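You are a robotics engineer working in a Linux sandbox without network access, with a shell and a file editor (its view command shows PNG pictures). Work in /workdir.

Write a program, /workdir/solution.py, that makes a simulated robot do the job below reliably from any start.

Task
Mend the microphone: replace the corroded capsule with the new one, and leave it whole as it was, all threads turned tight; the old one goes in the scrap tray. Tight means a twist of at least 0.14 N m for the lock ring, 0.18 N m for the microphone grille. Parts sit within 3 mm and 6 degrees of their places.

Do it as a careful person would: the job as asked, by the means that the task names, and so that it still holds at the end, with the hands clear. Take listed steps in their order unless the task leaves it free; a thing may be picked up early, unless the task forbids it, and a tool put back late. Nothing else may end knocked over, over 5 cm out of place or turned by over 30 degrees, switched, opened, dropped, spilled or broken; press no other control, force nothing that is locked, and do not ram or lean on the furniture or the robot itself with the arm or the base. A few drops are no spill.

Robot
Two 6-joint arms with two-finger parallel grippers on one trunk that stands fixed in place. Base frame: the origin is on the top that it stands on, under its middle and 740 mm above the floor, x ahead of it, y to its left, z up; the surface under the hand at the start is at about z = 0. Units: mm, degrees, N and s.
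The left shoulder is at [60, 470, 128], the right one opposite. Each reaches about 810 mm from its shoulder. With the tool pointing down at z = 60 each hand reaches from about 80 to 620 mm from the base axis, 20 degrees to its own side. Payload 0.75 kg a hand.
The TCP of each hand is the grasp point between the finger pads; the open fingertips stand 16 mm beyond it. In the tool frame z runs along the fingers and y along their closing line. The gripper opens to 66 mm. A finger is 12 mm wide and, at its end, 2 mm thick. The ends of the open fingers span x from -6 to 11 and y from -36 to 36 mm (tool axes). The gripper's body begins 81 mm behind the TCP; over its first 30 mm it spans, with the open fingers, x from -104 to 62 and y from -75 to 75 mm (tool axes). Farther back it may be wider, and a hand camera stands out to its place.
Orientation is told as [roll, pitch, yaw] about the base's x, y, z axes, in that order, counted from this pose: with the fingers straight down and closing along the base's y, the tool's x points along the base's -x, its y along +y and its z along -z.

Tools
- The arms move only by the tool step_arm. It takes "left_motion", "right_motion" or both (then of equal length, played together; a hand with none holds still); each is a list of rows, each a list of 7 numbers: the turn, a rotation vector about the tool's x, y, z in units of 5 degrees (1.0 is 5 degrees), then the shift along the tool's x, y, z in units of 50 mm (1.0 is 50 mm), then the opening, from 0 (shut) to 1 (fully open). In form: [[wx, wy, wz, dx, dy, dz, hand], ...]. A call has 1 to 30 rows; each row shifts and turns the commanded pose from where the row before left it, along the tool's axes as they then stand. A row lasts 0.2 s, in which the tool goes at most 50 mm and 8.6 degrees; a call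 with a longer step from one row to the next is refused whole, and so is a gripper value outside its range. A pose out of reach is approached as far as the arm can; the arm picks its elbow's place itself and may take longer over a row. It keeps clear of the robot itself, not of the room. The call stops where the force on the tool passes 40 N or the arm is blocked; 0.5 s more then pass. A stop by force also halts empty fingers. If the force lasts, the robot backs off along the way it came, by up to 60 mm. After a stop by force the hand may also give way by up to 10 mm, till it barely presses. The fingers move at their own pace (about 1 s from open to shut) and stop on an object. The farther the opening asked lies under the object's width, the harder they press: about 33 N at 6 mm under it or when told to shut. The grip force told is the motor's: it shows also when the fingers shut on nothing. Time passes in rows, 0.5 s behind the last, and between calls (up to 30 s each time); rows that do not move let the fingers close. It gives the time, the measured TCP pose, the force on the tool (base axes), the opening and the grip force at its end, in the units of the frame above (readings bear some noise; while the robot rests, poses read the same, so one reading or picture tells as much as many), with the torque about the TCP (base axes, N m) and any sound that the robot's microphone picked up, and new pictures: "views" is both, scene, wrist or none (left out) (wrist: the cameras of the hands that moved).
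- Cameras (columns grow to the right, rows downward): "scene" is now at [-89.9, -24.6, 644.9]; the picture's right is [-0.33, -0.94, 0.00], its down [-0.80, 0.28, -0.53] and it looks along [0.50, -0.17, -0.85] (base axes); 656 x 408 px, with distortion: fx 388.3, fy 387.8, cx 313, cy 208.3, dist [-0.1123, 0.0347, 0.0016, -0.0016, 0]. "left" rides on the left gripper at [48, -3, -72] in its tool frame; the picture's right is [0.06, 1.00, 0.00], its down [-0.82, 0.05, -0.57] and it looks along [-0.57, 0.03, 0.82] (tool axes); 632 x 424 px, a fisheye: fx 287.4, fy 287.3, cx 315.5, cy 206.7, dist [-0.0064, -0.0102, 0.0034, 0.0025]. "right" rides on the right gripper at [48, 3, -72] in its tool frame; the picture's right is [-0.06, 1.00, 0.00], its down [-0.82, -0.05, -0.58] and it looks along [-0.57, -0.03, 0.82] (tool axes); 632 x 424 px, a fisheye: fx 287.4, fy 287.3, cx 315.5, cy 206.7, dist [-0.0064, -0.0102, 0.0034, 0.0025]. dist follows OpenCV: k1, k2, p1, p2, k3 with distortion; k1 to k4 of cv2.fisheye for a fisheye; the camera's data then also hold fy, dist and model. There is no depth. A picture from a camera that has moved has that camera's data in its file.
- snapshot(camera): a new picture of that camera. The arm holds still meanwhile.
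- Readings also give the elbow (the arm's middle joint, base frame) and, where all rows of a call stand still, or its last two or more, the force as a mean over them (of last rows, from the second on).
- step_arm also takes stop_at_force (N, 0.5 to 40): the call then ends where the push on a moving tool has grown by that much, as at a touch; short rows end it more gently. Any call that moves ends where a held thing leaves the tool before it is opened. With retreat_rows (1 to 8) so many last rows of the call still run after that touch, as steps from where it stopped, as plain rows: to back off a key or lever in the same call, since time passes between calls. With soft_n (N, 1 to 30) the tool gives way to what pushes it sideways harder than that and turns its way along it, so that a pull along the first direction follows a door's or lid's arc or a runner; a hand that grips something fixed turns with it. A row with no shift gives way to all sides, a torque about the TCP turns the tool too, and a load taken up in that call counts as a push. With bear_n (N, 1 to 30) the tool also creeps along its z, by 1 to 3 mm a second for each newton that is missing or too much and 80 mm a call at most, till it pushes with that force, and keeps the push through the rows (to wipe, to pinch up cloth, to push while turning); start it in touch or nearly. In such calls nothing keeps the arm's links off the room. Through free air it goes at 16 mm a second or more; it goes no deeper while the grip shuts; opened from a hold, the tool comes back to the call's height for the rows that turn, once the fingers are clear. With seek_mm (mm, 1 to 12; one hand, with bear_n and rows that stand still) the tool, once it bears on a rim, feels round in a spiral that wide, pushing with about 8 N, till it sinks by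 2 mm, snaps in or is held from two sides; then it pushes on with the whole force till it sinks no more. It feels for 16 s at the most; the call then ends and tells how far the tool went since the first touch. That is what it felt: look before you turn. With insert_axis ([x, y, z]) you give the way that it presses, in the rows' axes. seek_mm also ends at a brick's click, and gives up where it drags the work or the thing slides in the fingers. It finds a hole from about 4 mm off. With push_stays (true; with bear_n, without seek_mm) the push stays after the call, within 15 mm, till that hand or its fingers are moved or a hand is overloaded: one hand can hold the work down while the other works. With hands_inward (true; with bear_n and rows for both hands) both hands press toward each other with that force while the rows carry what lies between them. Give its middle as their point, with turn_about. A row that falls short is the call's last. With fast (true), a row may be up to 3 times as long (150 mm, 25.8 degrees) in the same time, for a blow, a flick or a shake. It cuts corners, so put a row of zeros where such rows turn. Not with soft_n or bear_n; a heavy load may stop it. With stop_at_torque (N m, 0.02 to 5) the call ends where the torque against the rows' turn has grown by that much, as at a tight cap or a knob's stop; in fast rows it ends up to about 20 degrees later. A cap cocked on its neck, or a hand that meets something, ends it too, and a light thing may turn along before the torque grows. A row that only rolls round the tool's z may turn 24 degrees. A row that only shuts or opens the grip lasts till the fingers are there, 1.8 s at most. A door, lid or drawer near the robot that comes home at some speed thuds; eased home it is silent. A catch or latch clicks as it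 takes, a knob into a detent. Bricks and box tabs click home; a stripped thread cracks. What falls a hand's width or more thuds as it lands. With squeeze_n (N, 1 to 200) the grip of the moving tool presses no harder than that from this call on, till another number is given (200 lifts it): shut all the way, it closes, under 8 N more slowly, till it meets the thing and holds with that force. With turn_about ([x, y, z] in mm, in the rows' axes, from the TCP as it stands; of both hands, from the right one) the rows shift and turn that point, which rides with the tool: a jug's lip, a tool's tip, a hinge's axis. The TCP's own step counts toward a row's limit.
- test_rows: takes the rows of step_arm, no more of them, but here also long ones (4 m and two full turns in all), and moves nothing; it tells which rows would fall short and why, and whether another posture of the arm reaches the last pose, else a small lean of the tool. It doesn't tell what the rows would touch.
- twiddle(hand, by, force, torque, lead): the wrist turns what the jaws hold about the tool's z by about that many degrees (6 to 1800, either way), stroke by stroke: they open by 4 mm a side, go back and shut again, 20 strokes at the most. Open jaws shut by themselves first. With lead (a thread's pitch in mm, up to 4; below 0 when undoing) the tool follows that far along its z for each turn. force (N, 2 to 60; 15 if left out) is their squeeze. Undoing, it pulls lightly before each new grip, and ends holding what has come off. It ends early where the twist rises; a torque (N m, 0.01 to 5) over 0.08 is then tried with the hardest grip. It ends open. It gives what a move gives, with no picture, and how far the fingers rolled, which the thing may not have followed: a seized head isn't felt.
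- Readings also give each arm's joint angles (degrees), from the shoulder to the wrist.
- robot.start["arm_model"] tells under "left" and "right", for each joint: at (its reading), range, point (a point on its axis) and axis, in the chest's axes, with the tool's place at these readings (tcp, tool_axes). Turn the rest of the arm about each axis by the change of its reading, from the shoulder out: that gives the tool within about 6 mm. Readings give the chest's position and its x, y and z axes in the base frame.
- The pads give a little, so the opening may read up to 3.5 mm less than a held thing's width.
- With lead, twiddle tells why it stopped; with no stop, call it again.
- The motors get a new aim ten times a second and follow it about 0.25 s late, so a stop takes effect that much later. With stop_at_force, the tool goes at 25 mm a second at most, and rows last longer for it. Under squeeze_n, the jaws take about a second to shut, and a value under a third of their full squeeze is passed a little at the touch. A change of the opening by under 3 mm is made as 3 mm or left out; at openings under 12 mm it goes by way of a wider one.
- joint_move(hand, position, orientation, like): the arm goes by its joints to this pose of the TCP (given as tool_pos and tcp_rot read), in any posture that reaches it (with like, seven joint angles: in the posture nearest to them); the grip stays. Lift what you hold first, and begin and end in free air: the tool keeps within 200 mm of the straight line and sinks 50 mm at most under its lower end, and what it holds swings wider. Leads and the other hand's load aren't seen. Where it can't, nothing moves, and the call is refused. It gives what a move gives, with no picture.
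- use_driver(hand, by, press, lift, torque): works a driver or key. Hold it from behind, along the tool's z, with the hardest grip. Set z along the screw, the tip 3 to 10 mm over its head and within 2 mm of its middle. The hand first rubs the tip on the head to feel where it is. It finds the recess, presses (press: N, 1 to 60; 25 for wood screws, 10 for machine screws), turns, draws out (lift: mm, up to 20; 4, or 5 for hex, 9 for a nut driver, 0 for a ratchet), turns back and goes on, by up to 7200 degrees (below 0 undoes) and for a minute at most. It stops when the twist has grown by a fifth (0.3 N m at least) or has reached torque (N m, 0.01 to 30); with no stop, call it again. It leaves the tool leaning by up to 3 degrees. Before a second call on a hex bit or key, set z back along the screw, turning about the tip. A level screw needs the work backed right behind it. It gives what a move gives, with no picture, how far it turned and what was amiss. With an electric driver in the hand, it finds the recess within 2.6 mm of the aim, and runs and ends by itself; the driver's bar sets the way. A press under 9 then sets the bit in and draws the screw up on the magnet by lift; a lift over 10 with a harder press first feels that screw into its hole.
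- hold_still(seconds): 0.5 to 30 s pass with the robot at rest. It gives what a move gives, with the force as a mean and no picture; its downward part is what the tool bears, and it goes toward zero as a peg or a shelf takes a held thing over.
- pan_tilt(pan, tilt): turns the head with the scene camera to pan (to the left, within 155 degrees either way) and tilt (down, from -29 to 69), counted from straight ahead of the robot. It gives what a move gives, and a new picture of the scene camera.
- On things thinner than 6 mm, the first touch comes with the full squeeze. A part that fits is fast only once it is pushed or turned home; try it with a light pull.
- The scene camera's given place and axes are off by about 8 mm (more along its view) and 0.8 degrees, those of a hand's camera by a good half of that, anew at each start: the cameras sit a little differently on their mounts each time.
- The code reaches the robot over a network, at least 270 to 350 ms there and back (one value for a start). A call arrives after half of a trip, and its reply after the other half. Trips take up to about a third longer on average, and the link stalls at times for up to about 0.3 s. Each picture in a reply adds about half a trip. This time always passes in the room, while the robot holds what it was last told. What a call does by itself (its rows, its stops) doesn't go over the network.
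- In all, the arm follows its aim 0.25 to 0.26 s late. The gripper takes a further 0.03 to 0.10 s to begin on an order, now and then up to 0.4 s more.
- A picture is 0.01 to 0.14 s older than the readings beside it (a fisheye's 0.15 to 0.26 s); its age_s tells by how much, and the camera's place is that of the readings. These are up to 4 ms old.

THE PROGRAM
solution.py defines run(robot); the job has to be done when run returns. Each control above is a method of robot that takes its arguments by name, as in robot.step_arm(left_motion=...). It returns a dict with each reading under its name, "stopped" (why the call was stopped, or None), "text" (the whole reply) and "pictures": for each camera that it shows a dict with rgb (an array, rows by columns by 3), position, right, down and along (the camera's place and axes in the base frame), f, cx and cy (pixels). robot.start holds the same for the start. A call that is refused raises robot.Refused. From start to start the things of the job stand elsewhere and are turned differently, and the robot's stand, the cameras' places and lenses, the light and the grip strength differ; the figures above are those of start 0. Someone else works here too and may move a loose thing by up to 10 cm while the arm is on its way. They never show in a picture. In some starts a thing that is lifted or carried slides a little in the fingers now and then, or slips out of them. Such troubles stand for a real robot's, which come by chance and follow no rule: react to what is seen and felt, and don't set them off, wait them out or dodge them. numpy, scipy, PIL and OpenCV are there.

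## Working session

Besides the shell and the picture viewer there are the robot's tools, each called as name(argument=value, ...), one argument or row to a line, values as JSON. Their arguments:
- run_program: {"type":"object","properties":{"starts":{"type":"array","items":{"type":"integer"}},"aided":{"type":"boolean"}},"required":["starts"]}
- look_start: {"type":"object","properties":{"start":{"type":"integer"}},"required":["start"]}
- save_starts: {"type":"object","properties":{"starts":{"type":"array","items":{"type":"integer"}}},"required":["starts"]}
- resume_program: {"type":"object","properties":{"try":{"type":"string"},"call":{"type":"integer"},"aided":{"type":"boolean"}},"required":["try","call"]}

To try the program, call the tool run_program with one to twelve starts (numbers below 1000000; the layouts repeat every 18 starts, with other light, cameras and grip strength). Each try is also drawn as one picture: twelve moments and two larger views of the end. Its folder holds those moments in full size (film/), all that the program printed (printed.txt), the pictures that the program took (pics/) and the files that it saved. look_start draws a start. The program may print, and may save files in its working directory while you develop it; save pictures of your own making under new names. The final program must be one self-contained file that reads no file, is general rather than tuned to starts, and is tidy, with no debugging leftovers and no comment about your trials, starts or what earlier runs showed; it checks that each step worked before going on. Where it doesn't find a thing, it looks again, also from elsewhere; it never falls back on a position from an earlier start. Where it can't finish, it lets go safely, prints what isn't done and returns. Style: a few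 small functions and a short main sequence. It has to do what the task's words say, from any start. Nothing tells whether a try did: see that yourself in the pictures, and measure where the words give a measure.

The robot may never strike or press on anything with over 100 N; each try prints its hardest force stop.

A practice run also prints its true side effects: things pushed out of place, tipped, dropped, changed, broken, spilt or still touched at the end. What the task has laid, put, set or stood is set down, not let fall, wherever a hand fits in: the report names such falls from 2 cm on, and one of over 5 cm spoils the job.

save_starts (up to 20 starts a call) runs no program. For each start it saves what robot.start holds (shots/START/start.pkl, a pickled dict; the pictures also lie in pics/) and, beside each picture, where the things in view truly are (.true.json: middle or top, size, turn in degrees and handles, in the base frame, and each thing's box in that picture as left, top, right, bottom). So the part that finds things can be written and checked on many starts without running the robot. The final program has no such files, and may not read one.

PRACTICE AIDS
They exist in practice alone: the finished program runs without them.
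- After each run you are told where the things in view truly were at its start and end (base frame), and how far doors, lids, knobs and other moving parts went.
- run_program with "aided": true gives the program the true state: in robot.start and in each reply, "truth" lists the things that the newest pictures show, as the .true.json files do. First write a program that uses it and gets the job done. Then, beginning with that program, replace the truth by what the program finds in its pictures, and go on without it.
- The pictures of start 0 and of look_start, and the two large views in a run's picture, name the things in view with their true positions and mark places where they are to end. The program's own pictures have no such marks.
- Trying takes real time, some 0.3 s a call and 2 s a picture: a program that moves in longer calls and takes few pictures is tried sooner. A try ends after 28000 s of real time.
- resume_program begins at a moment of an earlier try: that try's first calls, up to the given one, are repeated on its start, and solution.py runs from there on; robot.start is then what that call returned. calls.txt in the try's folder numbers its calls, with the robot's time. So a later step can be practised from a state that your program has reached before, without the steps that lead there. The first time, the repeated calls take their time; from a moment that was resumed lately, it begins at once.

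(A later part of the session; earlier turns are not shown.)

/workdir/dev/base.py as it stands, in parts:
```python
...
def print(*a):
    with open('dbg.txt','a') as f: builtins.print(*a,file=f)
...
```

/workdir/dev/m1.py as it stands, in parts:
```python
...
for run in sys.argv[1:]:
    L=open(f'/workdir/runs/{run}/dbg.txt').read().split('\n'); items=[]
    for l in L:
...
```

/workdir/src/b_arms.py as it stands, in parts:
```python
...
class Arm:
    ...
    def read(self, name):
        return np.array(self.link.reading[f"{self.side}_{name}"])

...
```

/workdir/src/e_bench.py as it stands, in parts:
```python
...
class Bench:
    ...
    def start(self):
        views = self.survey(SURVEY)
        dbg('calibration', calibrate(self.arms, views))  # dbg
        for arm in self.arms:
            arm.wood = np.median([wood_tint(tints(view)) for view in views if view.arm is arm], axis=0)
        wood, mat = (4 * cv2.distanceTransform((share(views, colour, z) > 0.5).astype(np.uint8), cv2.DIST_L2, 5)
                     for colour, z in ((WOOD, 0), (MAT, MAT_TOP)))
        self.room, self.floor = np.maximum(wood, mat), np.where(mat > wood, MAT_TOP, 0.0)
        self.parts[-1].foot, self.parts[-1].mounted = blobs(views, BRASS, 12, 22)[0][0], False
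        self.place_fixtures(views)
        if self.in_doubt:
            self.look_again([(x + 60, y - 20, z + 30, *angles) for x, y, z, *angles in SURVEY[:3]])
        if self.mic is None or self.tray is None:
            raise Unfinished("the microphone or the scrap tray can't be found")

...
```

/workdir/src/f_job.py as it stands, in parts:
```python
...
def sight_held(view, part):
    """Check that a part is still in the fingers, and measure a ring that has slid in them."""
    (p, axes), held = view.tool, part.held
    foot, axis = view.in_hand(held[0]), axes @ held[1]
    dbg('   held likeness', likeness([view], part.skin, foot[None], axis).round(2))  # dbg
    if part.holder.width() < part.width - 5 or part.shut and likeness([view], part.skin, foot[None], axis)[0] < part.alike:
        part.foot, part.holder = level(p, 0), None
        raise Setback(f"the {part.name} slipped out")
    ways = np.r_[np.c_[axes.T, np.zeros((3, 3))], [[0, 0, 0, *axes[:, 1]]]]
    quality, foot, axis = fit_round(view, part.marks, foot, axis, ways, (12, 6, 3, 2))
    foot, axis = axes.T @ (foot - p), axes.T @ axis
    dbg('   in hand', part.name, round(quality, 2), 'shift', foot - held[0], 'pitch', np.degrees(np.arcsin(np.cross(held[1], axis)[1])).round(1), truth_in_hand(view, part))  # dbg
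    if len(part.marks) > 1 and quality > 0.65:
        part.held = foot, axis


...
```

run_program(
  starts=[0,1,2,3,5,6,7,8,9,11,12,14],
  aided=true,
)

```text
start 0: the program ran to its end; ended at 1153 s after 605 calls; force stops 0; side effects: none; picture: runs/026_start0/film.png
truly, at the start (base frame, mm): desk microphone middle [275.0, -6.0, 60.0], turned -74.0 degrees; new capsule middle [91.0, 113.0, 18.0], turned -179.0 degrees; microphone grille middle [275.0, -6.0, 134.0], turned -74.0 degrees; scrap tray top [227.0, -196.0, 4.0], turned -104.0 degrees; scrap tray middle [227.0, -196.0, 15.0], turned -104.0 degrees; microphone leaflet middle [497.0, -13.0, 133.0], turned -95.0 degrees; microphone board middle [235.0, 220.0, 11.0], turned -90.0 degrees; blue plug middle [399.0, 296.0, 15.0], turned 49.0 degrees; blue plug middle [437.0, 296.0, 15.0], turned 42.0 degrees; teal t-shirt middle [472.0, -352.0, 44.0], its own corners (two of the hem, then the upper outer ends) [[378.0, -360.0, 4.0], [482.0, -334.0, 2.0], [391.0, -481.0, 12.0], [403.0, -293.0, 1.0]], the middle of its top edge [582.0, -384.0, 4.0], 12% lying open; red plug middle [471.0, 296.0, 15.0], turned 42.0 degrees; red plug middle [509.0, 296.0, 15.0], turned 76.0 degrees; orange plug middle [543.0, 296.0, 15.0], turned 54.0 degrees; blue patch lead middle [418.0, 393.0, 11.0]; short lead board middle [490.0, 360.0, 5.0], turned -90.0 degrees; orange plug middle [581.0, 296.0, 15.0], turned 153.0 degrees
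truly, at the end (base frame, mm): desk microphone middle [276.0, -8.0, 60.0], turned -76.0 degrees; new capsule middle [276.0, -9.0, 127.0], turned -142.0 degrees; foam sock middle [152.0, 60.0, 15.0], turned -113.0 degrees; lock ring middle [276.0, -8.0, 119.0], turned -141.0 degrees; microphone grille middle [147.0, -79.0, 34.0], turned 10.0 degrees; corroded capsule middle [227.0, -193.0, 22.0], turned -86.0 degrees; scrap tray top [227.0, -196.0, 4.0], turned -104.0 degrees; microphone board middle [235.0, 220.0, 11.0], turned -90.0 degrees; scrap tray middle [227.0, -196.0, 15.0], turned -104.0 degrees; blue plug middle [399.0, 296.0, 15.0], turned 49.0 degrees; blue patch lead middle [418.0, 393.0, 11.0]; blue plug middle [437.0, 296.0, 15.0], turned 42.0 degrees; teal t-shirt middle [472.0, -352.0, 44.0], its own corners (two of the hem, then the upper outer ends) [[378.0, -360.0, 4.0], [482.0, -334.0, 2.0], [391.0, -481.0, 12.0], [403.0, -293.0, 1.0]], the middle of its top edge [582.0, -384.0, 4.0], 12% lying open; red plug middle [471.0, 296.0, 15.0], turned 42.0 degrees; red patch lead middle [490.0, 392.0, 11.0]; short lead board middle [490.0, 360.0, 5.0], turned -90.0 degrees
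Not done: the foam sock can't be brought to its place: the microphone isn't where it was

start 1: the program ran to its end; ended at 724 s after 398 calls; force stops 0; side effects: none; picture: runs/026_start1/film.png
truly, at the start (base frame, mm): desk microphone middle [215.0, 49.0, 60.0], turned -121.0 degrees; new capsule middle [139.0, 216.0, 18.0], turned 160.0 degrees; microphone grille middle [215.0, 49.0, 134.0], turned -121.0 degrees; scrap tray top [245.0, -137.0, 4.0], turned -85.0 degrees; microphone board middle [285.0, 270.0, 11.0], turned -90.0 degrees; scrap tray middle [245.0, -137.0, 15.0], turned -85.0 degrees; blue plug middle [449.0, 346.0, 15.0], turned 49.0 degrees; blue plug middle [487.0, 346.0, 15.0], turned 42.0 degrees; red plug middle [521.0, 346.0, 15.0], turned 42.0 degrees; blue patch lead middle [468.0, 443.0, 11.0]; microphone leaflet middle [571.0, 39.0, 133.0], turned -97.0 degrees; red plug middle [559.0, 346.0, 15.0], turned 76.0 degrees; short lead board middle [540.0, 410.0, 5.0], turned -90.0 degrees; orange plug middle [593.0, 346.0, 15.0], turned 54.0 degrees; red patch lead middle [540.0, 442.0, 11.0]; teal t-shirt middle [522.0, -302.0, 44.0], its own corners (two of the hem, then the upper outer ends) [[428.0, -310.0, 4.0], [532.0, -284.0, 2.0], [441.0, -431.0, 12.0], [453.0, -243.0, 1.0]], the middle of its top edge [632.0, -334.0, 4.0], 12% lying open
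truly, at the end (base frame, mm): desk microphone middle [211.0, 52.0, 60.0], turned -126.0 degrees; microphone grille middle [211.0, 52.0, 134.0], turned -57.0 degrees; corroded capsule middle [252.0, -133.0, 22.0], turned -140.0 degrees; scrap tray top [245.0, -137.0, 4.0], turned -85.0 degrees; microphone board middle [285.0, 270.0, 11.0], turned -90.0 degrees; scrap tray middle [245.0, -137.0, 15.0], turned -85.0 degrees; blue plug middle [449.0, 346.0, 15.0], turned 49.0 degrees; blue plug middle [487.0, 346.0, 15.0], turned 42.0 degrees; teal t-shirt middle [522.0, -302.0, 44.0], its own corners (two of the hem, then the upper outer ends) [[428.0, -310.0, 4.0], [532.0, -284.0, 2.0], [441.0, -431.0, 12.0], [453.0, -243.0, 1.0]], the middle of its top edge [632.0, -334.0, 4.0], 12% lying open; blue patch lead middle [468.0, 443.0, 11.0]; red plug middle [521.0, 346.0, 15.0], turned 42.0 degrees; short lead board middle [540.0, 410.0, 5.0], turned -90.0 degrees; red plug middle [559.0, 346.0, 15.0], turned 76.0 degrees; red patch lead middle [540.0, 442.0, 11.0]; orange plug middle [593.0, 346.0, 15.0], turned 54.0 degrees
Done: the new capsule is in, both threads are tight and the old capsule is in the scrap tray.

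start 2: the program ran to its end; ended at 984 s after 553 calls; force stops 0; side effects: none; picture: runs/026_start2/film.png
truly, at the start (base frame, mm): desk microphone middle [176.0, 15.0, 60.0], turned -108.0 degrees; new capsule middle [225.0, 170.0, 29.0], turned -90.0 degrees; microphone grille middle [176.0, 15.0, 134.0], turned -108.0 degrees; scrap tray top [229.0, -184.0, 4.0], turned -71.0 degrees; scrap tray middle [229.0, -184.0, 15.0], turned -71.0 degrees; microphone board middle [285.0, 220.0, 11.0], turned -90.0 degrees; microphone leaflet middle [571.0, -28.0, 133.0], turned -95.0 degrees; blue plug middle [449.0, 296.0, 15.0], turned 49.0 degrees; blue plug middle [487.0, 296.0, 15.0], turned 42.0 degrees; red plug middle [521.0, 296.0, 15.0], turned 42.0 degrees; teal t-shirt middle [522.0, -352.0, 44.0], its own corners (two of the hem, then the upper outer ends) [[428.0, -360.0, 4.0], [532.0, -334.0, 2.0], [441.0, -481.0, 12.0], [453.0, -293.0, 1.0]], the middle of its top edge [632.0, -384.0, 4.0], 12% lying open; red plug middle [559.0, 296.0, 15.0], turned 76.0 degrees; blue patch lead middle [468.0, 393.0, 11.0]
truly, at the end (base frame, mm): desk microphone middle [171.0, 16.0, 60.0], turned -119.0 degrees; microphone grille middle [171.0, 16.0, 134.0], turned -64.0 degrees; corroded capsule middle [229.0, -182.0, 22.0], turned -129.0 degrees; scrap tray top [229.0, -184.0, 4.0], turned -71.0 degrees; microphone board middle [285.0, 221.0, 11.0], turned -91.0 degrees; scrap tray middle [229.0, -184.0, 15.0], turned -71.0 degrees; blue plug middle [449.0, 296.0, 15.0], turned 49.0 degrees; blue patch lead middle [468.0, 393.0, 11.0]; teal t-shirt middle [522.0, -352.0, 44.0], its own corners (two of the hem, then the upper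 outer ends) [[428.0, -360.0, 4.0], [532.0, -334.0, 2.0], [441.0, -481.0, 12.0], [453.0, -293.0, 1.0]], the middle of its top edge [632.0, -384.0, 4.0], 12% lying open; blue plug middle [487.0, 296.0, 15.0], turned 42.0 degrees; red plug middle [521.0, 296.0, 15.0], turned 42.0 degrees; red patch lead middle [540.0, 392.0, 11.0]; short lead board middle [540.0, 360.0, 5.0], turned -90.0 degrees; red plug middle [559.0, 296.0, 15.0], turned 76.0 degrees; orange plug middle [593.0, 296.0, 15.0], turned 54.0 degrees
Done: the new capsule is in, both threads are tight and the old capsule is in the scrap tray.

start 3: the program ran to its end; ended at 757 s after 425 calls; force stops 0; side effects: none; picture: runs/026_start3/film.png
truly, at the start (base frame, mm): desk microphone middle [151.0, 39.0, 60.0], turned -67.0 degrees; new capsule middle [90.0, 269.0, 13.0], turned 51.0 degrees; microphone grille middle [151.0, 39.0, 134.0], turned -67.0 degrees; scrap tray top [178.0, -137.0, 4.0], turned -123.0 degrees; blue plug middle [399.0, 346.0, 15.0], turned 49.0 degrees; microphone leaflet middle [493.0, 40.0, 133.0], turned -81.0 degrees; microphone board middle [235.0, 270.0, 11.0], turned -90.0 degrees; blue plug middle [437.0, 346.0, 15.0], turned 42.0 degrees; scrap tray middle [178.0, -137.0, 15.0], turned -123.0 degrees; red plug middle [471.0, 346.0, 15.0], turned 42.0 degrees; red plug middle [509.0, 346.0, 15.0], turned 76.0 degrees; blue patch lead middle [418.0, 443.0, 11.0]; orange plug middle [543.0, 346.0, 15.0], turned 54.0 degrees; short lead board middle [490.0, 410.0, 5.0], turned -90.0 degrees; red patch lead middle [490.0, 442.0, 11.0]; orange plug middle [581.0, 346.0, 15.0], turned 153.0 degrees
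truly, at the end (base frame, mm): desk microphone middle [144.0, 41.0, 60.0], turned -74.0 degrees; microphone grille middle [144.0, 41.0, 134.0], turned -99.0 degrees; corroded capsule middle [182.0, -135.0, 22.0], turned -77.0 degrees; scrap tray top [178.0, -137.0, 4.0], turned -123.0 degrees; microphone board middle [235.0, 270.0, 11.0], turned -90.0 degrees; blue plug middle [399.0, 346.0, 15.0], turned 49.0 degrees; scrap tray middle [178.0, -137.0, 15.0], turned -123.0 degrees; blue plug middle [437.0, 346.0, 15.0], turned 42.0 degrees; teal t-shirt middle [472.0, -302.0, 44.0], its own corners (two of the hem, then the upper outer ends) [[378.0, -310.0, 4.0], [482.0, -284.0, 2.0], [391.0, -431.0, 12.0], [403.0, -243.0, 1.0]], the middle of its top edge [582.0, -334.0, 4.0], 12% lying open; blue patch lead middle [418.0, 443.0, 11.0]; red plug middle [471.0, 346.0, 15.0], turned 42.0 degrees; red plug middle [509.0, 346.0, 15.0], turned 76.0 degrees; short lead board middle [490.0, 410.0, 5.0], turned -90.0 degrees; red patch lead middle [490.0, 442.0, 11.0]; orange plug middle [543.0, 346.0, 15.0], turned 54.0 degrees; orange plug middle [581.0, 346.0, 15.0], turned 153.0 degrees
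Done: the new capsule is in, both threads are tight and the old capsule is in the scrap tray.

start 5: the program ran to its end; ended at 772 s after 412 calls; force stops 0; side effects: none; picture: runs/026_start5/film.png
truly, at the start (base frame, mm): desk microphone middle [171.0, -5.0, 60.0], turned -60.0 degrees; new capsule middle [135.0, 172.0, 18.0], turned -145.0 degrees; microphone grille middle [171.0, -5.0, 134.0], turned -60.0 degrees; scrap tray top [278.0, -196.0, 4.0], turned -81.0 degrees; scrap tray middle [278.0, -196.0, 15.0], turned -81.0 degrees; microphone board middle [285.0, 211.0, 11.0], turned -89.0 degrees; microphone leaflet middle [544.0, -5.0, 133.0], turned -90.0 degrees; teal t-shirt middle [522.0, -352.0, 44.0], its own corners (two of the hem, then the upper outer ends) [[428.0, -360.0, 4.0], [532.0, -334.0, 2.0], [441.0, -481.0, 12.0], [453.0, -293.0, 1.0]], the middle of its top edge [632.0, -384.0, 4.0], 12% lying open; blue plug middle [449.0, 296.0, 15.0], turned 49.0 degrees; blue plug middle [487.0, 296.0, 15.0], turned 42.0 degrees; red plug middle [521.0, 296.0, 15.0], turned 42.0 degrees; red plug middle [559.0, 296.0, 15.0], turned 76.0 degrees; blue patch lead middle [468.0, 393.0, 11.0]
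truly, at the end (base frame, mm): desk microphone middle [172.0, -7.0, 60.0], turned -62.0 degrees; microphone grille middle [172.0, -7.0, 134.0], turned 20.0 degrees; corroded capsule middle [277.0, -193.0, 22.0], turned -79.0 degrees; scrap tray top [278.0, -196.0, 4.0], turned -81.0 degrees; microphone board middle [285.0, 211.0, 11.0], turned -89.0 degrees; scrap tray middle [278.0, -196.0, 15.0], turned -81.0 degrees; blue plug middle [449.0, 296.0, 15.0], turned 49.0 degrees; blue patch lead middle [468.0, 393.0, 11.0]; blue plug middle [487.0, 296.0, 15.0], turned 42.0 degrees; teal t-shirt middle [522.0, -352.0, 44.0], its own corners (two of the hem, then the upper outer ends) [[428.0, -360.0, 4.0], [532.0, -334.0, 2.0], [441.0, -481.0, 12.0], [453.0, -293.0, 1.0]], the middle of its top edge [632.0, -384.0, 4.0], 12% lying open; red plug middle [521.0, 296.0, 15.0], turned 42.0 degrees; red patch lead middle [540.0, 392.0, 11.0]; short lead board middle [540.0, 360.0, 5.0], turned -90.0 degrees; red plug middle [559.0, 296.0, 15.0], turned 76.0 degrees; orange plug middle [593.0, 296.0, 15.0], turned 54.0 degrees
Done: the new capsule is in, both threads are tight and the old capsule is in the scrap tray.

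start 6: the program ran to its end; ended at 485 s after 247 calls; force stops 0; side effects: none; picture: runs/026_start6/film.png
truly, at the start (base frame, mm): desk microphone middle [300.0, -15.0, 60.0], turned -76.0 degrees; new capsule middle [109.0, 209.0, 12.0], turned 49.0 degrees; microphone grille middle [300.0, -15.0, 134.0], turned -76.0 degrees; scrap tray top [190.0, -184.0, 4.0], turned -91.0 degrees; microphone board middle [262.0, 203.0, 11.0], turned -97.0 degrees; scrap tray middle [190.0, -184.0, 15.0], turned -91.0 degrees; blue plug middle [449.0, 296.0, 15.0], turned 49.0 degrees; microphone leaflet middle [582.0, -2.0, 133.0], turned -85.0 degrees; blue plug middle [487.0, 296.0, 15.0], turned 42.0 degrees; red plug middle [521.0, 296.0, 15.0], turned 42.0 degrees; teal t-shirt middle [522.0, -352.0, 44.0], its own corners (two of the hem, then the upper outer ends) [[428.0, -360.0, 4.0], [532.0, -334.0, 2.0], [441.0, -481.0, 12.0], [453.0, -293.0, 1.0]], the middle of its top edge [632.0, -384.0, 4.0], 12% lying open; red plug middle [559.0, 296.0, 15.0], turned 76.0 degrees; blue patch lead middle [468.0, 393.0, 11.0]; orange plug middle [593.0, 296.0, 15.0], turned 54.0 degrees; short lead board middle [540.0, 360.0, 5.0], turned -90.0 degrees; red patch lead middle [540.0, 392.0, 11.0]
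truly, at the end (base frame, mm): desk microphone middle [300.0, -15.0, 60.0], turned -75.0 degrees; new capsule middle [109.0, 209.0, 12.0], turned 49.0 degrees; foam sock middle [304.0, -238.0, 15.0], turned -108.0 degrees; lock ring middle [300.0, -15.0, 119.0], turned -75.0 degrees; microphone grille middle [159.0, -47.0, 34.0], turned -25.0 degrees; corroded capsule middle [300.0, -15.0, 127.0], turned -75.0 degrees; scrap tray top [190.0, -183.0, 4.0], turned -91.0 degrees; microphone board middle [262.0, 203.0, 11.0], turned -97.0 degrees; scrap tray middle [190.0, -183.0, 15.0], turned -91.0 degrees; blue plug middle [449.0, 296.0, 15.0], turned 49.0 degrees; blue patch lead middle [468.0, 393.0, 11.0]; blue plug middle [487.0, 296.0, 15.0], turned 42.0 degrees; teal t-shirt middle [522.0, -352.0, 44.0], its own corners (two of the hem, then the upper outer ends) [[428.0, -360.0, 4.0], [532.0, -334.0, 2.0], [441.0, -481.0, 12.0], [453.0, -293.0, 1.0]], the middle of its top edge [632.0, -384.0, 4.0], 12% lying open; red plug middle [521.0, 296.0, 15.0], turned 42.0 degrees; red patch lead middle [540.0, 392.0, 11.0]; short lead board middle [540.0, 360.0, 5.0], turned -90.0 degrees
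Not done: no hand can get at the foam sock

start 7: the program ran to its end; ended at 719 s after 408 calls; force stops 0; side effects: none; picture: runs/026_start7/film.png
truly, at the start (base frame, mm): desk microphone middle [174.0, 61.0, 60.0], turned -115.0 degrees; new capsule middle [155.0, 221.0, 18.0], turned 115.0 degrees; microphone grille middle [174.0, 61.0, 134.0], turned -115.0 degrees; scrap tray top [197.0, -134.0, 4.0], turned -78.0 degrees; blue plug middle [449.0, 346.0, 15.0], turned 49.0 degrees; blue patch lead middle [468.0, 443.0, 11.0]; blue plug middle [487.0, 346.0, 15.0], turned 42.0 degrees; red plug middle [521.0, 346.0, 15.0], turned 42.0 degrees; red patch lead middle [540.0, 442.0, 11.0]; short lead board middle [540.0, 410.0, 5.0], turned -90.0 degrees; microphone board middle [285.0, 270.0, 11.0], turned -90.0 degrees; red plug middle [559.0, 346.0, 15.0], turned 76.0 degrees; orange plug middle [593.0, 346.0, 15.0], turned 54.0 degrees; orange patch lead middle [612.0, 443.0, 11.0]; orange plug middle [631.0, 346.0, 15.0], turned 153.0 degrees; teal t-shirt middle [522.0, -302.0, 44.0], its own corners (two of the hem, then the upper outer ends) [[428.0, -310.0, 4.0], [532.0, -283.0, 2.0], [441.0, -431.0, 12.0], [453.0, -243.0, 1.0]], the middle of its top edge [632.0, -334.0, 4.0], 12% lying open
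truly, at the end (base frame, mm): desk microphone middle [174.0, 62.0, 60.0], turned -110.0 degrees; microphone grille middle [174.0, 62.0, 134.0], turned -88.0 degrees; corroded capsule middle [199.0, -131.0, 22.0], turned -121.0 degrees; scrap tray top [197.0, -134.0, 4.0], turned -78.0 degrees; microphone board middle [285.0, 270.0, 11.0], turned -90.0 degrees; scrap tray middle [197.0, -134.0, 15.0], turned -78.0 degrees; blue plug middle [449.0, 346.0, 15.0], turned 49.0 degrees; blue plug middle [487.0, 346.0, 15.0], turned 42.0 degrees; blue patch lead middle [468.0, 443.0, 11.0]; teal t-shirt middle [522.0, -302.0, 44.0], its own corners (two of the hem, then the upper outer ends) [[428.0, -310.0, 4.0], [532.0, -283.0, 2.0], [441.0, -431.0, 12.0], [453.0, -243.0, 1.0]], the middle of its top edge [632.0, -334.0, 4.0], 12% lying open; red plug middle [521.0, 346.0, 15.0], turned 42.0 degrees; short lead board middle [540.0, 410.0, 5.0], turned -90.0 degrees; red plug middle [559.0, 346.0, 15.0], turned 76.0 degrees; red patch lead middle [540.0, 442.0, 11.0]; orange plug middle [593.0, 346.0, 15.0], turned 54.0 degrees
Done: the new capsule is in, both threads are tight and the old capsule is in the scrap tray.

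start 8: the program ran to its end; ended at 397 s after 219 calls; force stops 0; side effects: none; picture: runs/026_start8/film.png
truly, at the start (base frame, mm): desk microphone middle [288.0, -8.0, 60.0], turned -115.0 degrees; new capsule middle [132.0, 38.0, 18.0], turned -101.0 degrees; microphone grille middle [288.0, -8.0, 134.0], turned -115.0 degrees; scrap tray top [270.0, -186.0, 4.0], turned -76.0 degrees; scrap tray middle [270.0, -186.0, 15.0], turned -76.0 degrees; microphone board middle [277.0, 235.0, 11.0], turned -83.0 degrees; microphone leaflet middle [532.0, -31.0, 133.0], turned -96.0 degrees; teal t-shirt middle [522.0, -352.0, 44.0], its own corners (two of the hem, then the upper outer ends) [[428.0, -360.0, 4.0], [532.0, -334.0, 2.0], [441.0, -481.0, 12.0], [453.0, -293.0, 1.0]], the middle of its top edge [632.0, -384.0, 4.0], 12% lying open; blue plug middle [449.0, 296.0, 15.0], turned 49.0 degrees; blue plug middle [487.0, 296.0, 15.0], turned 42.0 degrees; red plug middle [521.0, 296.0, 15.0], turned 42.0 degrees; red plug middle [559.0, 296.0, 15.0], turned 76.0 degrees
truly, at the end (base frame, mm): desk microphone middle [288.0, -8.0, 60.0], turned -115.0 degrees; new capsule middle [287.0, -9.0, 127.0], turned -131.0 degrees; foam sock middle [132.0, -159.0, 15.0], turned -93.0 degrees; lock ring middle [295.0, -314.0, 7.0], turned -148.0 degrees; microphone grille middle [153.0, -64.0, 34.0], turned -30.0 degrees; corroded capsule middle [264.0, -183.0, 22.0], turned -113.0 degrees; scrap tray top [270.0, -186.0, 4.0], turned -76.0 degrees; microphone board middle [277.0, 235.0, 11.0], turned -83.0 degrees; scrap tray middle [270.0, -186.0, 15.0], turned -76.0 degrees; blue plug middle [449.0, 296.0, 15.0], turned 49.0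 degrees; blue patch lead middle [468.0, 393.0, 11.0]; blue plug middle [487.0, 296.0, 15.0], turned 42.0 degrees; teal t-shirt middle [522.0, -352.0, 44.0], its own corners (two of the hem, then the upper outer ends) [[428.0, -360.0, 4.0], [532.0, -334.0, 2.0], [441.0, -481.0, 12.0], [453.0, -293.0, 1.0]], the middle of its top edge [632.0, -384.0, 4.0], 12% lying open; red plug middle [521.0, 296.0, 15.0], turned 42.0 degrees; red patch lead middle [540.0, 392.0, 11.0]; short lead board middle [540.0, 360.0, 5.0], turned -90.0 degrees
Not done: the lock ring can't be brought to its place: a place is out of reach

start 9: the program ran to its end; ended at 738 s after 413 calls; force stops 0; side effects: none; picture: runs/026_start9/film.png
truly, at the start (base frame, mm): desk microphone middle [152.0, -82.0, 60.0], turned -86.0 degrees; new capsule middle [117.0, 33.0, 18.0], turned -14.0 degrees; microphone grille middle [152.0, -82.0, 134.0], turned -86.0 degrees; scrap tray top [141.0, -234.0, 4.0], turned -97.0 degrees; blue patch lead middle [418.0, 343.0, 11.0]; red patch lead middle [490.0, 342.0, 11.0]; teal t-shirt middle [472.0, -402.0, 44.0], its own corners (two of the hem, then the upper outer ends) [[378.0, -410.0, 4.0], [482.0, -383.0, 2.0], [391.0, -531.0, 12.0], [403.0, -343.0, 1.0]], the middle of its top edge [582.0, -434.0, 4.0], 12% lying open; short lead board middle [490.0, 310.0, 5.0], turned -90.0 degrees; scrap tray middle [141.0, -234.0, 15.0], turned -97.0 degrees; orange patch lead middle [562.0, 343.0, 11.0]; blue plug middle [399.0, 246.0, 15.0], turned 49.0 degrees; blue plug middle [437.0, 246.0, 15.0], turned 42.0 degrees; red plug middle [471.0, 246.0, 15.0], turned 42.0 degrees; red plug middle [509.0, 246.0, 15.0], turned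 76.0 degrees; orange plug middle [543.0, 246.0, 15.0], turned 54.0 degrees; orange plug middle [581.0, 246.0, 15.0], turned 153.0 degrees
truly, at the end (base frame, mm): desk microphone middle [154.0, -83.0, 60.0], turned -88.0 degrees; microphone grille middle [154.0, -83.0, 134.0], turned -29.0 degrees; corroded capsule middle [145.0, -229.0, 22.0], turned -106.0 degrees; scrap tray top [141.0, -234.0, 4.0], turned -97.0 degrees; scrap tray middle [141.0, -234.0, 15.0], turned -97.0 degrees; microphone board middle [235.0, 170.0, 11.0], turned -90.0 degrees; blue plug middle [399.0, 246.0, 15.0], turned 49.0 degrees; blue patch lead middle [418.0, 343.0, 11.0]; blue plug middle [437.0, 246.0, 15.0], turned 42.0 degrees; teal t-shirt middle [472.0, -402.0, 44.0], its own corners (two of the hem, then the upper outer ends) [[378.0, -410.0, 4.0], [482.0, -383.0, 2.0], [391.0, -531.0, 12.0], [403.0, -343.0, 1.0]], the middle of its top edge [582.0, -434.0, 4.0], 12% lying open; red plug middle [471.0, 246.0, 15.0], turned 42.0 degrees; red patch lead middle [490.0, 342.0, 11.0]; short lead board middle [490.0, 310.0, 5.0], turned -90.0 degrees; red plug middle [509.0, 246.0, 15.0], turned 76.0 degrees; microphone leaflet middle [504.0, -80.0, 133.0], turned -86.0 degrees; orange plug middle [543.0, 246.0, 15.0], turned 54.0 degrees
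Done: the new capsule is in, both threads are tight and the old capsule is in the scrap tray.

start 11: the program ran to its end; ended at 634 s after 356 calls; force stops 0; side effects: none; picture: runs/026_start11/film.png
truly, at the start (base frame, mm): desk microphone middle [209.0, 9.0, 60.0], turned -80.0 degrees; new capsule middle [195.0, 172.0, 29.0], turned -92.0 degrees; microphone grille middle [209.0, 9.0, 134.0], turned -80.0 degrees; scrap tray top [242.0, -187.0, 4.0], turned -87.0 degrees; scrap tray middle [242.0, -187.0, 15.0], turned -87.0 degrees; microphone board middle [257.0, 220.0, 11.0], turned -92.0 degrees; microphone leaflet middle [540.0, 3.0, 133.0], turned -91.0 degrees; blue plug middle [449.0, 296.0, 15.0], turned 49.0 degrees; blue plug middle [487.0, 296.0, 15.0], turned 42.0 degrees; red plug middle [521.0, 296.0, 15.0], turned 42.0 degrees; teal t-shirt middle [522.0, -352.0, 44.0], its own corners (two of the hem, then the upper outer ends) [[428.0, -360.0, 4.0], [532.0, -334.0, 2.0], [441.0, -481.0, 12.0], [453.0, -293.0, 1.0]], the middle of its top edge [632.0, -384.0, 4.0], 12% lying open; red plug middle [559.0, 296.0, 15.0], turned 76.0 degrees; blue patch lead middle [468.0, 393.0, 11.0]; orange plug middle [593.0, 296.0, 15.0], turned 54.0 degrees; short lead board middle [540.0, 360.0, 5.0], turned -90.0 degrees; red patch lead middle [540.0, 392.0, 11.0]
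truly, at the end (base frame, mm): desk microphone middle [196.0, 12.0, 60.0], turned -80.0 degrees; new capsule middle [197.0, 13.0, 127.0], turned -119.0 degrees; foam sock middle [258.0, -111.0, 18.0], turned -175.0 degrees; lock ring middle [196.0, 12.0, 119.0], turned -164.0 degrees; microphone grille middle [107.0, 121.0, 34.0], turned -26.0 degrees; corroded capsule middle [246.0, -182.0, 22.0], turned -87.0 degrees; scrap tray top [242.0, -187.0, 4.0], turned -87.0 degrees; microphone board middle [256.0, 223.0, 11.0], turned -93.0 degrees; scrap tray middle [242.0, -187.0, 15.0], turned -87.0 degrees; blue plug middle [449.0, 296.0, 15.0], turned 49.0 degrees; blue patch lead middle [468.0, 393.0, 11.0]; blue plug middle [487.0, 296.0, 15.0], turned 42.0 degrees; teal t-shirt middle [522.0, -352.0, 44.0], its own corners (two of the hem, then the upper outer ends) [[428.0, -360.0, 4.0], [532.0, -334.0, 2.0], [441.0, -481.0, 12.0], [453.0, -293.0, 1.0]], the middle of its top edge [632.0, -384.0, 4.0], 12% lying open; red plug middle [521.0, 296.0, 15.0], turned 42.0 degrees; red patch lead middle [540.0, 392.0, 11.0]; short lead board middle [540.0, 360.0, 5.0], turned -90.0 degrees
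Not done: no hand can get at the foam sock

start 12: the program ran to its end; ended at 776 s after 439 calls; force stops 0; side effects: none; picture: runs/026_start12/film.png
truly, at the start (base frame, mm): desk microphone middle [180.0, 2.0, 60.0], turned -73.0 degrees; new capsule middle [141.0, 154.0, 12.0], turned 63.0 degrees; microphone grille middle [180.0, 2.0, 134.0], turned -73.0 degrees; scrap tray top [266.0, -177.0, 4.0], turned -75.0 degrees; microphone board middle [285.0, 220.0, 11.0], turned -90.0 degrees; scrap tray middle [266.0, -177.0, 15.0], turned -75.0 degrees; microphone leaflet middle [552.0, 1.0, 133.0], turned -93.0 degrees; blue plug middle [449.0, 296.0, 15.0], turned 49.0 degrees; blue plug middle [487.0, 296.0, 15.0], turned 42.0 degrees; red plug middle [521.0, 296.0, 15.0], turned 42.0 degrees; teal t-shirt middle [522.0, -352.0, 44.0], its own corners (two of the hem, then the upper outer ends) [[428.0, -360.0, 4.0], [532.0, -333.0, 2.0], [441.0, -481.0, 12.0], [453.0, -293.0, 1.0]], the middle of its top edge [632.0, -384.0, 4.0], 12% lying open; red plug middle [559.0, 296.0, 15.0], turned 76.0 degrees; blue patch lead middle [468.0, 393.0, 11.0]; orange plug middle [593.0, 296.0, 15.0], turned 54.0 degrees; short lead board middle [540.0, 360.0, 5.0], turned -90.0 degrees; red patch lead middle [540.0, 392.0, 11.0]
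truly, at the end (base frame, mm): desk microphone middle [171.0, 1.0, 60.0], turned -74.0 degrees; microphone grille middle [171.0, 1.0, 134.0], turned -48.0 degrees; corroded capsule middle [268.0, -174.0, 22.0], turned -87.0 degrees; scrap tray top [266.0, -177.0, 4.0], turned -75.0 degrees; microphone board middle [285.0, 220.0, 11.0], turned -90.0 degrees; scrap tray middle [266.0, -177.0, 15.0], turned -75.0 degrees; blue plug middle [449.0, 296.0, 15.0], turned 49.0 degrees; blue patch lead middle [468.0, 393.0, 11.0]; blue plug middle [487.0, 296.0, 15.0], turned 42.0 degrees; teal t-shirt middle [522.0, -352.0, 44.0], its own corners (two of the hem, then the upper outer ends) [[428.0, -360.0, 4.0], [532.0, -333.0, 2.0], [441.0, -481.0, 12.0], [453.0, -293.0, 1.0]], the middle of its top edge [632.0, -384.0, 4.0], 12% lying open; red plug middle [521.0, 296.0, 15.0], turned 42.0 degrees; red patch lead middle [540.0, 392.0, 11.0]; short lead board middle [540.0, 360.0, 5.0], turned -90.0 degrees; red plug middle [559.0, 296.0, 15.0], turned 76.0 degrees; orange plug middle [593.0, 296.0, 15.0], turned 54.0 degrees
Done: the new capsule is in, both threads are tight and the old capsule is in the scrap tray.

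start 14: the program ran to its end; ended at 378 s after 208 calls; force stops 0; side effects: none; picture: runs/026_start14/film.png
truly, at the start (base frame, mm): desk microphone middle [188.0, -26.0, 60.0], turned -63.0 degrees; new capsule middle [225.0, 170.0, 29.0], turned -90.0 degrees; microphone grille middle [188.0, -26.0, 134.0], turned -63.0 degrees; scrap tray top [212.0, -186.0, 4.0], turned -94.0 degrees; scrap tray middle [212.0, -186.0, 15.0], turned -94.0 degrees; microphone board middle [285.0, 220.0, 11.0], turned -90.0 degrees; microphone leaflet middle [559.0, -6.0, 133.0], turned -85.0 degrees; teal t-shirt middle [522.0, -352.0, 44.0], its own corners (two of the hem, then the upper outer ends) [[428.0, -360.0, 4.0], [532.0, -334.0, 2.0], [441.0, -481.0, 12.0], [453.0, -293.0, 1.0]], the middle of its top edge [632.0, -384.0, 4.0], 12% lying open; blue plug middle [449.0, 296.0, 15.0], turned 49.0 degrees; blue plug middle [487.0, 296.0, 15.0], turned 42.0 degrees; red plug middle [521.0, 296.0, 15.0], turned 42.0 degrees; red plug middle [559.0, 296.0, 15.0], turned 76.0 degrees
truly, at the end (base frame, mm): desk microphone middle [187.0, -26.0, 60.0], turned -61.0 degrees; new capsule middle [187.0, -26.0, 127.0], turned -100.0 degrees; foam sock middle [258.0, -307.0, 15.0], turned -93.0 degrees; lock ring middle [94.0, -224.0, 7.0], turned -77.0 degrees; microphone grille middle [87.0, -132.0, 34.0], turned -6.0 degrees; corroded capsule middle [218.0, -182.0, 22.0], turned -70.0 degrees; scrap tray top [212.0, -186.0, 4.0], turned -94.0 degrees; microphone board middle [284.0, 223.0, 11.0], turned -91.0 degrees; scrap tray middle [212.0, -186.0, 15.0], turned -94.0 degrees; blue plug middle [449.0, 296.0, 15.0], turned 49.0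 degrees; blue patch lead middle [468.0, 393.0, 11.0]; blue plug middle [487.0, 296.0, 15.0], turned 42.0 degrees; teal t-shirt middle [522.0, -352.0, 44.0], its own corners (two of the hem, then the upper outer ends) [[428.0, -360.0, 4.0], [532.0, -334.0, 2.0], [441.0, -481.0, 12.0], [453.0, -293.0, 1.0]], the middle of its top edge [632.0, -384.0, 4.0], 12% lying open; red plug middle [521.0, 296.0, 15.0], turned 42.0 degrees; red patch lead middle [540.0, 392.0, 11.0]; short lead board middle [540.0, 360.0, 5.0], turned -90.0 degrees
Not done: the lock ring can't be brought to its place: a place is out of reach
```

```bash
cd /workdir; for d in runs/026_*; do echo "$d: $(grep -c SETBACK $d/dbg.txt) setbacks; $(tail -1 $d/dbg.txt)"; grep SETBACK $d/dbg.txt | cut -c1-110 | sort | uniq -c; done
```

```text
runs/026_start0: 13 setbacks; END calls 605 sim 1152.7 cpu 33
      1 SETBACK a move was stopped: stopped in row 1 (left hand): the held thing left the tool; the commanded pose is 
      1 SETBACK a move was stopped: stopped in row 1 (right hand): the held thing left the tool; the commanded pose is
      1 SETBACK the foam sock isn't on the microphone
      9 SETBACK the microphone isn't where it was
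      1 SETBACK the new capsule isn't on the microphone
runs/026_start1: 1 setbacks; END calls 398 sim 723.7 cpu 24
      1 SETBACK a move was stopped: stopped in row 1 (left hand): the held thing left the tool; the commanded pose is 
runs/026_start11: 2 setbacks; END calls 356 sim 634.1 cpu 25
      1 SETBACK a move was stopped: stopped in row 1 (left hand): the held thing left the tool; the commanded pose is 
      1 SETBACK the foam sock isn't on the microphone
runs/026_start12: 1 setbacks; END calls 439 sim 775.6 cpu 23
      1 SETBACK a move was stopped: stopped in row 1 (left hand): the held thing left the tool; the commanded pose is 
runs/026_start14: 12 setbacks; END calls 208 sim 377.9 cpu 20
     12 SETBACK a place is out of reach
runs/026_start2: 5 setbacks; END calls 553 sim 984.3 cpu 30
      2 SETBACK a move was stopped: stopped in row 1 (left hand): the held thing left the tool; the commanded pose is 
      1 SETBACK the fingers missed the foam sock
      1 SETBACK the foam sock slipped out
      1 SETBACK the hand met something on its way to the foam sock
runs/026_start3: 0 setbacks; END calls 425 sim 756.7 cpu 24
runs/026_start5: 0 setbacks; END calls 412 sim 771.8 cpu 27
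runs/026_start6: 6 setbacks; END calls 247 sim 484.5 cpu 22
      1 SETBACK a move was stopped: stopped in row 1 (right hand): the held thing left the tool; the commanded pose is
      1 SETBACK a move was stopped: stopped in row 6 (right hand): the held thing left the tool; the commanded pose is
      1 SETBACK no hand pose suits the foam sock
      1 SETBACK the fingers missed the foam sock
      2 SETBACK the foam sock isn't where it was
runs/026_start7: 0 setbacks; END calls 408 sim 719.0 cpu 25
runs/026_start8: 12 setbacks; END calls 219 sim 396.7 cpu 22
     12 SETBACK a place is out of reach
runs/026_start9: 3 setbacks; END calls 413 sim 737.4 cpu 24
      1 SETBACK a move was stopped: stopped in row 1 (right hand): the held thing left the tool; the commanded pose is
      1 SETBACK the fingers missed the foam sock
      1 SETBACK the new capsule isn't where it was
```

```bash
cd /workdir; cat > dev/sb.py <<'E'
# context of setbacks: sb.py RUN [before] [after] [max]
import sys,re
run=sys.argv[1]; a,b,m=[int(x) for x in (sys.argv[2:]+['6','2','3'][len(sys.argv)-2:])]
L=open(f'/workdir/runs/{run}/dbg.txt').read().split('\n')
L=[re.sub(r'  +',' ',re.sub(r' \d+_(left|right)','',l))[:175] for l in L if '] setback t=' not in l and not l.startswith(('fixtures','   held lik'))]
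idx=[i for i,l in enumerate(L) if l.startswith('SETBACK')][:m]; keep=sorted({j for i in idx for j in range(max(i-a,0),min(i+b+1,len(L)))})
print('==',run)
for k,j in enumerate(keep):
    if k and keep[k-1]!=j-1: print('...')
    print(L[j])
E
python3 dev/sb.py 026_start14 3 0 1; python3 dev/sb.py 026_start1 4 3; python3 dev/sb.py 026_start12 4 3; python3 dev/sb.py 026_start11 7 7;  python3 dev/sb.py 026_start0 5 3 4
```

```text
== 026_start14
 [202] M[187,-26,60]-61 N[187,-26,127]-100 F[258,-307,15]-93 R[94,-224,7]-77 G[87,-132,34]-6 O[218,-182,22]-70
 mic [193.91 -26.41] moved [0.05 0.24] 0.91
 mounted new capsule 0 likeness 0.41 edges 1.0 [ 0.69 -0.7 -0.04]
SETBACK a place is out of reach
== 026_start1
 [279] M[211,51,60]-126 N[211,51,127]164 F[288,208,24]-102 G[95,140,34]-85 O[252,-133,22]-140
 part foam sock likeness 0.86 [285.39 206.62 8.5 ] [0. 0. 1.] moved [ 0. -1.4]
 edges 0.96 [285.4 207.52 8.5 ]
[283] closed on foam sock t=522 l p=[284.9 208.3 31.3] tw=0 F=[-0.6 0.8 1.6] Tz=-0.02 w=33.7 g=1.1 
SETBACK a move was stopped: stopped in row 1 (left hand): the held thing left the tool; the commanded pose is now the measured one
 [285] M[211,51,60]-126 N[211,51,127]164 F[287,210,24]-103 G[95,140,34]-85 O[252,-133,22]-140
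 in hand foam sock 0.57 shift [-1.64 0.53 2.83] pitch 2.6 ('true-tcp', array([ 3.47, -0.1 , -7.45]), 0)
CARRY foam sock left 0 [285.4 207.52 8.5 ] [0. 0. 1.] -> [208. 50.97 126. ] [0. 0. 1.]
== 026_start12
 [311] M[177,0,60]-68 N[177,0,127]71 F[236,247,24]-53 G[285,158,43]-6 O[268,-174,22]-87
 part foam sock likeness 0.86 [234.19 247.83 8.5 ] [0. 0. 1.] moved [-1.4 -1.4]
 edges 0.88 [235.5 249.35 8.5 ]
[315] closed on foam sock t=562 l p=[234.4 249.8 31.4] tw=-0 F=[-0.5 1. 2.3] Tz=-0.03 w=33.7 g=1.6 
SETBACK a move was stopped: stopped in row 1 (left hand): the held thing left the tool; the commanded pose is now the measured one
 [317] M[177,0,60]-68 N[177,0,127]71 F[234,250,24]-53 G[285,158,43]-6 O[268,-174,22]-87
 in hand foam sock 0.31 shift [-2.71 1.27 5.1 ] pitch 4.0 ('true-tcp', array([ 2.1 , -2.39, -7.47]), 0)
CARRY foam sock left 0 [235.5 249.35 8.5 ] [0. 0. 1.] -> [177.25 1.15 126. ] [0. 0. 1.]
== 026_start11
 mic [198.19 9.91] moved [0.01 0.07] 0.82
 mounted lock ring 0 likeness 0.98 edges 0.63 [-0.76 -0.41 -0.98]
CARRY foam sock left 0 [281.65 171.32 8.5 ] [0. 0. 1.] -> [198.19 9.91 126. ] [0. 0. 1.]
 [306] M[196,12,60]-80 N[195,12,127]-117 F[278,176,24]-59 G[107,121,34]-26 O[246,-182,22]-87
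 part foam sock likeness 0.88 [280.25 172.72 8.5 ] [0. 0. 1.] moved [-1.4 1.4]
 edges 0.89 [279.91 174.43 8.5 ]
[310] closed on foam sock t=551 l p=[279.6 174.6 31. ] tw=1 F=[-0.1 -0.1 2.3] Tz=-0.02 w=33.4 g=2.0 
SETBACK a move was stopped: stopped in row 1 (left hand): the held thing left the tool; the commanded pose is now the measured one
 [312] M[196,12,60]-80 N[195,12,127]-117 F[277,178,24]-60 G[107,121,34]-26 O[246,-182,22]-87
 in hand foam sock 0.54 shift [-2.69 0.93 4.03] pitch 5.1 ('true-tcp', array([-0.64, 1.14, -7.18]), 0)
CARRY foam sock left 0 [279.91 174.43 8.5 ] [0. 0. 1.] -> [198.19 9.91 126. ] [0. 0. 1.]
 [315] M[196,12,60]-80 N[195,12,127]-117 F[196,12,206]-80/1 R[196,12,119]-164 G[107,121,34]-26 O[246,-182,22]-87
 in hand foam sock 0.53 shift [-2.7 0.92 4.22] pitch 5.5 ('true-tcp', array([-1.66, 0.94, -6.76]), 1)
 mic [198.33 10.71] moved [0.15 0.8 ] 0.8
[322] entry t=567 l p=[198.2 10.8 175.3] tw=0 F=[ 0.6 -0.9 1.8] Tz=0.0 w=32.9 g=1.3 
[326] lowered -0.4 t=572 l p=[198.2 10.7 148.1] tw=1 F=[ 1.3 -0.9 2.4] Tz=0.01 w=32.4 g=1.1 
 [329] M[196,12,60]-80 N[197,13,127]-119 F[258,-111,18]-175/90 R[196,12,119]-164 G[107,121,34]-26 O[246,-182,22]-87
 mic [198.18 10.7 ] moved [-0.15 -0.01] 0.91
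 mounted foam sock 0 likeness -0.26 edges 0.0 [0. 0. 0.]
 mounted foam sock 8 likeness -0.28 edges 0.0 [0. 0. 0.]
 mounted foam sock 16 likeness -0.28 edges 0.0 [0. 0. 0.]
SETBACK the foam sock isn't on the microphone
 blob [ 260. -108. 0.] 0.6242992
 [343] M[196,12,60]-80 N[197,13,127]-119 F[258,-111,18]-175/90 G[107,121,34]-26 O[246,-182,22]-87
 [347] M[196,12,60]-80 N[197,13,127]-119 F[258,-111,18]-175/90 R[196,12,119]-164 G[107,121,34]-26 O[246,-182,22]-87
 [351] M[196,12,60]-80 N[197,13,127]-119 F[258,-111,18]-175/90 G[107,121,34]-26 O[246,-182,22]-87
 rest foam sock crisp 0.5 [(0.84, array([ 259., -114., 0.]), array([0., 0., 1.])), (0.84, array([ 260. , -112. , 29.5]), array([ 0., 0., -1.])), (0.87, array([ 261.05, -127.61
 inspect foam sock [ 260. -108. 0.] -> 0.87 [ 261.05 -127.61 17.1 ] [-0.14 0.99 0. ]
END calls 356 sim 634.1 cpu 25
== 026_start0
 [208] M[275,-6,60]-74 N[275,-6,127]-139 F[98,-168,15]-72 R[302,-301,7]-118 G[147,-79,34]10 O[227,-193,22]-86
 mic [272.03 -5.85] moved [ 0.2 -0.1] 0.44
 mounted new capsule 0 likeness 0.36 edges 1.0 [-1.47 4.33 9.04]
 mounted new capsule 8 likeness 0.21 edges 1.0 [-1.47 4.33 1.04]
 mounted new capsule 16 likeness 0.02 edges 0.47 [ 9.73 -13.93 -58.44]
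SETBACK the new capsule isn't on the microphone
 blob [252. 72. 0.] 0.2145448
 [222] M[275,-6,60]-74 N[275,-6,127]-139 F[98,-168,15]-72 R[302,-301,7]-118 G[147,-79,34]10 O[227,-193,22]-86
 [226] M[275,-6,60]-74 N[275,-6,127]-139 F[98,-168,15]-72 R[302,-301,7]-118 G[147,-79,34]10 O[227,-193,22]-86
...
CARRY foam sock right 0 [ 96.11 -167.74 0. ] [0. 0. 1.] -> [273.11 -7.48 126. ] [0. 0. 1.]
 [407] M[276,-8,60]-76 N[276,-8,127]-142 F[98,-168,15]-72 G[147,-79,34]10 O[227,-193,22]-86
 part foam sock likeness 0.84 [ 94.71 -169.14 0. ] [0. 0. 1.] moved [-1.4 -1.4]
 edges 0.96 [ 96.21 -167.76 0. ]
[411] closed on foam sock t=776 r p=[ 96.2 -168. 23.7] tw=-3 F=[-0.9 0.1 3.6] Tz=-0.01 w=32.7 g=6.9 
SETBACK a move was stopped: stopped in row 1 (right hand): the held thing left the tool; the commanded pose is now the measured one
 [413] M[276,-8,60]-76 N[276,-8,127]-142 F[99,-167,15]-77 G[147,-79,34]10 O[227,-193,22]-86
 in hand foam sock 0.56 shift [-6.55 -0.07 1.54] pitch -2.8 ('true-tcp', array([ 3.51, 4.94, -8.74]), 0)
CARRY foam sock right 0 [ 96.21 -167.76 0. ] [0. 0. 1.] -> [273.11 -7.48 126. ] [0. 0. 1.]
...
 [427] M[276,-8,60]-76 N[276,-9,127]-142 F[323,82,15]-92 R[276,-8,119]-141 G[147,-79,34]10 O[227,-193,22]-86
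 mic [272.88 -7.28] moved [-0.01 -0.05] 0.88
 mounted foam sock 0 likeness -0.24 edges 0.01 [0.38 2.78 1.46]
 mounted foam sock 8 likeness -0.2 edges 0.02 [ 3.89 2.03 -3.35]
 mounted foam sock 16 likeness -0.16 edges 0.02 [ 1.78 -0.4 -4.37]
SETBACK the foam sock isn't on the microphone
 blob [320. 84. 0.] 0.54478204
 [441] M[276,-8,60]-76 N[276,-9,127]-142 F[323,82,15]-92 R[276,-8,119]-141 G[147,-79,34]10 O[227,-193,22]-86
 [445] M[276,-8,60]-76 N[276,-9,127]-142 F[323,82,15]-92 R[276,-8,119]-141 G[147,-79,34]10 O[227,-193,22]-86
...
CARRY foam sock left -30 [319. 82. 0.] [0. 0. 1.] -> [276. -8. 126.] [0. 0. 1.]
 [453] M[276,-8,60]-76 N[276,-9,127]-142 F[323,82,15]-92 R[276,-8,119]-141 G[147,-79,34]10 O[227,-193,22]-86
 part foam sock likeness 0.96 [319. 82. 0.] [0. 0. 1.] moved [0. 0.]
 edges 0.7 [319.97 83.29 0. ]
[458] closed on foam sock t=865 l p=[319.2 88.1 23.8] tw=-62 F=[-3. 3.3 1.6] Tz=0.01 w=33.1 g=1.7 
SETBACK a move was stopped: stopped in row 1 (left hand): the held thing left the tool; the commanded pose is now the measured one
 [460] M[276,-8,60]-76 N[276,-9,127]-142 F[324,78,15]-102 R[276,-8,119]-141 G[147,-79,34]10 O[227,-193,22]-86
 in hand foam sock 0.3 shift [-1.35 0.55 -2.05] pitch -15.2 ('true-tcp', array([ 5.82, -10.4 , -8.99]), 0)
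CARRY foam sock left 0 [319.97 83.29 0. ] [0. 0. 1.] -> [276. -8. 126.] [0. 0. 1.]
```

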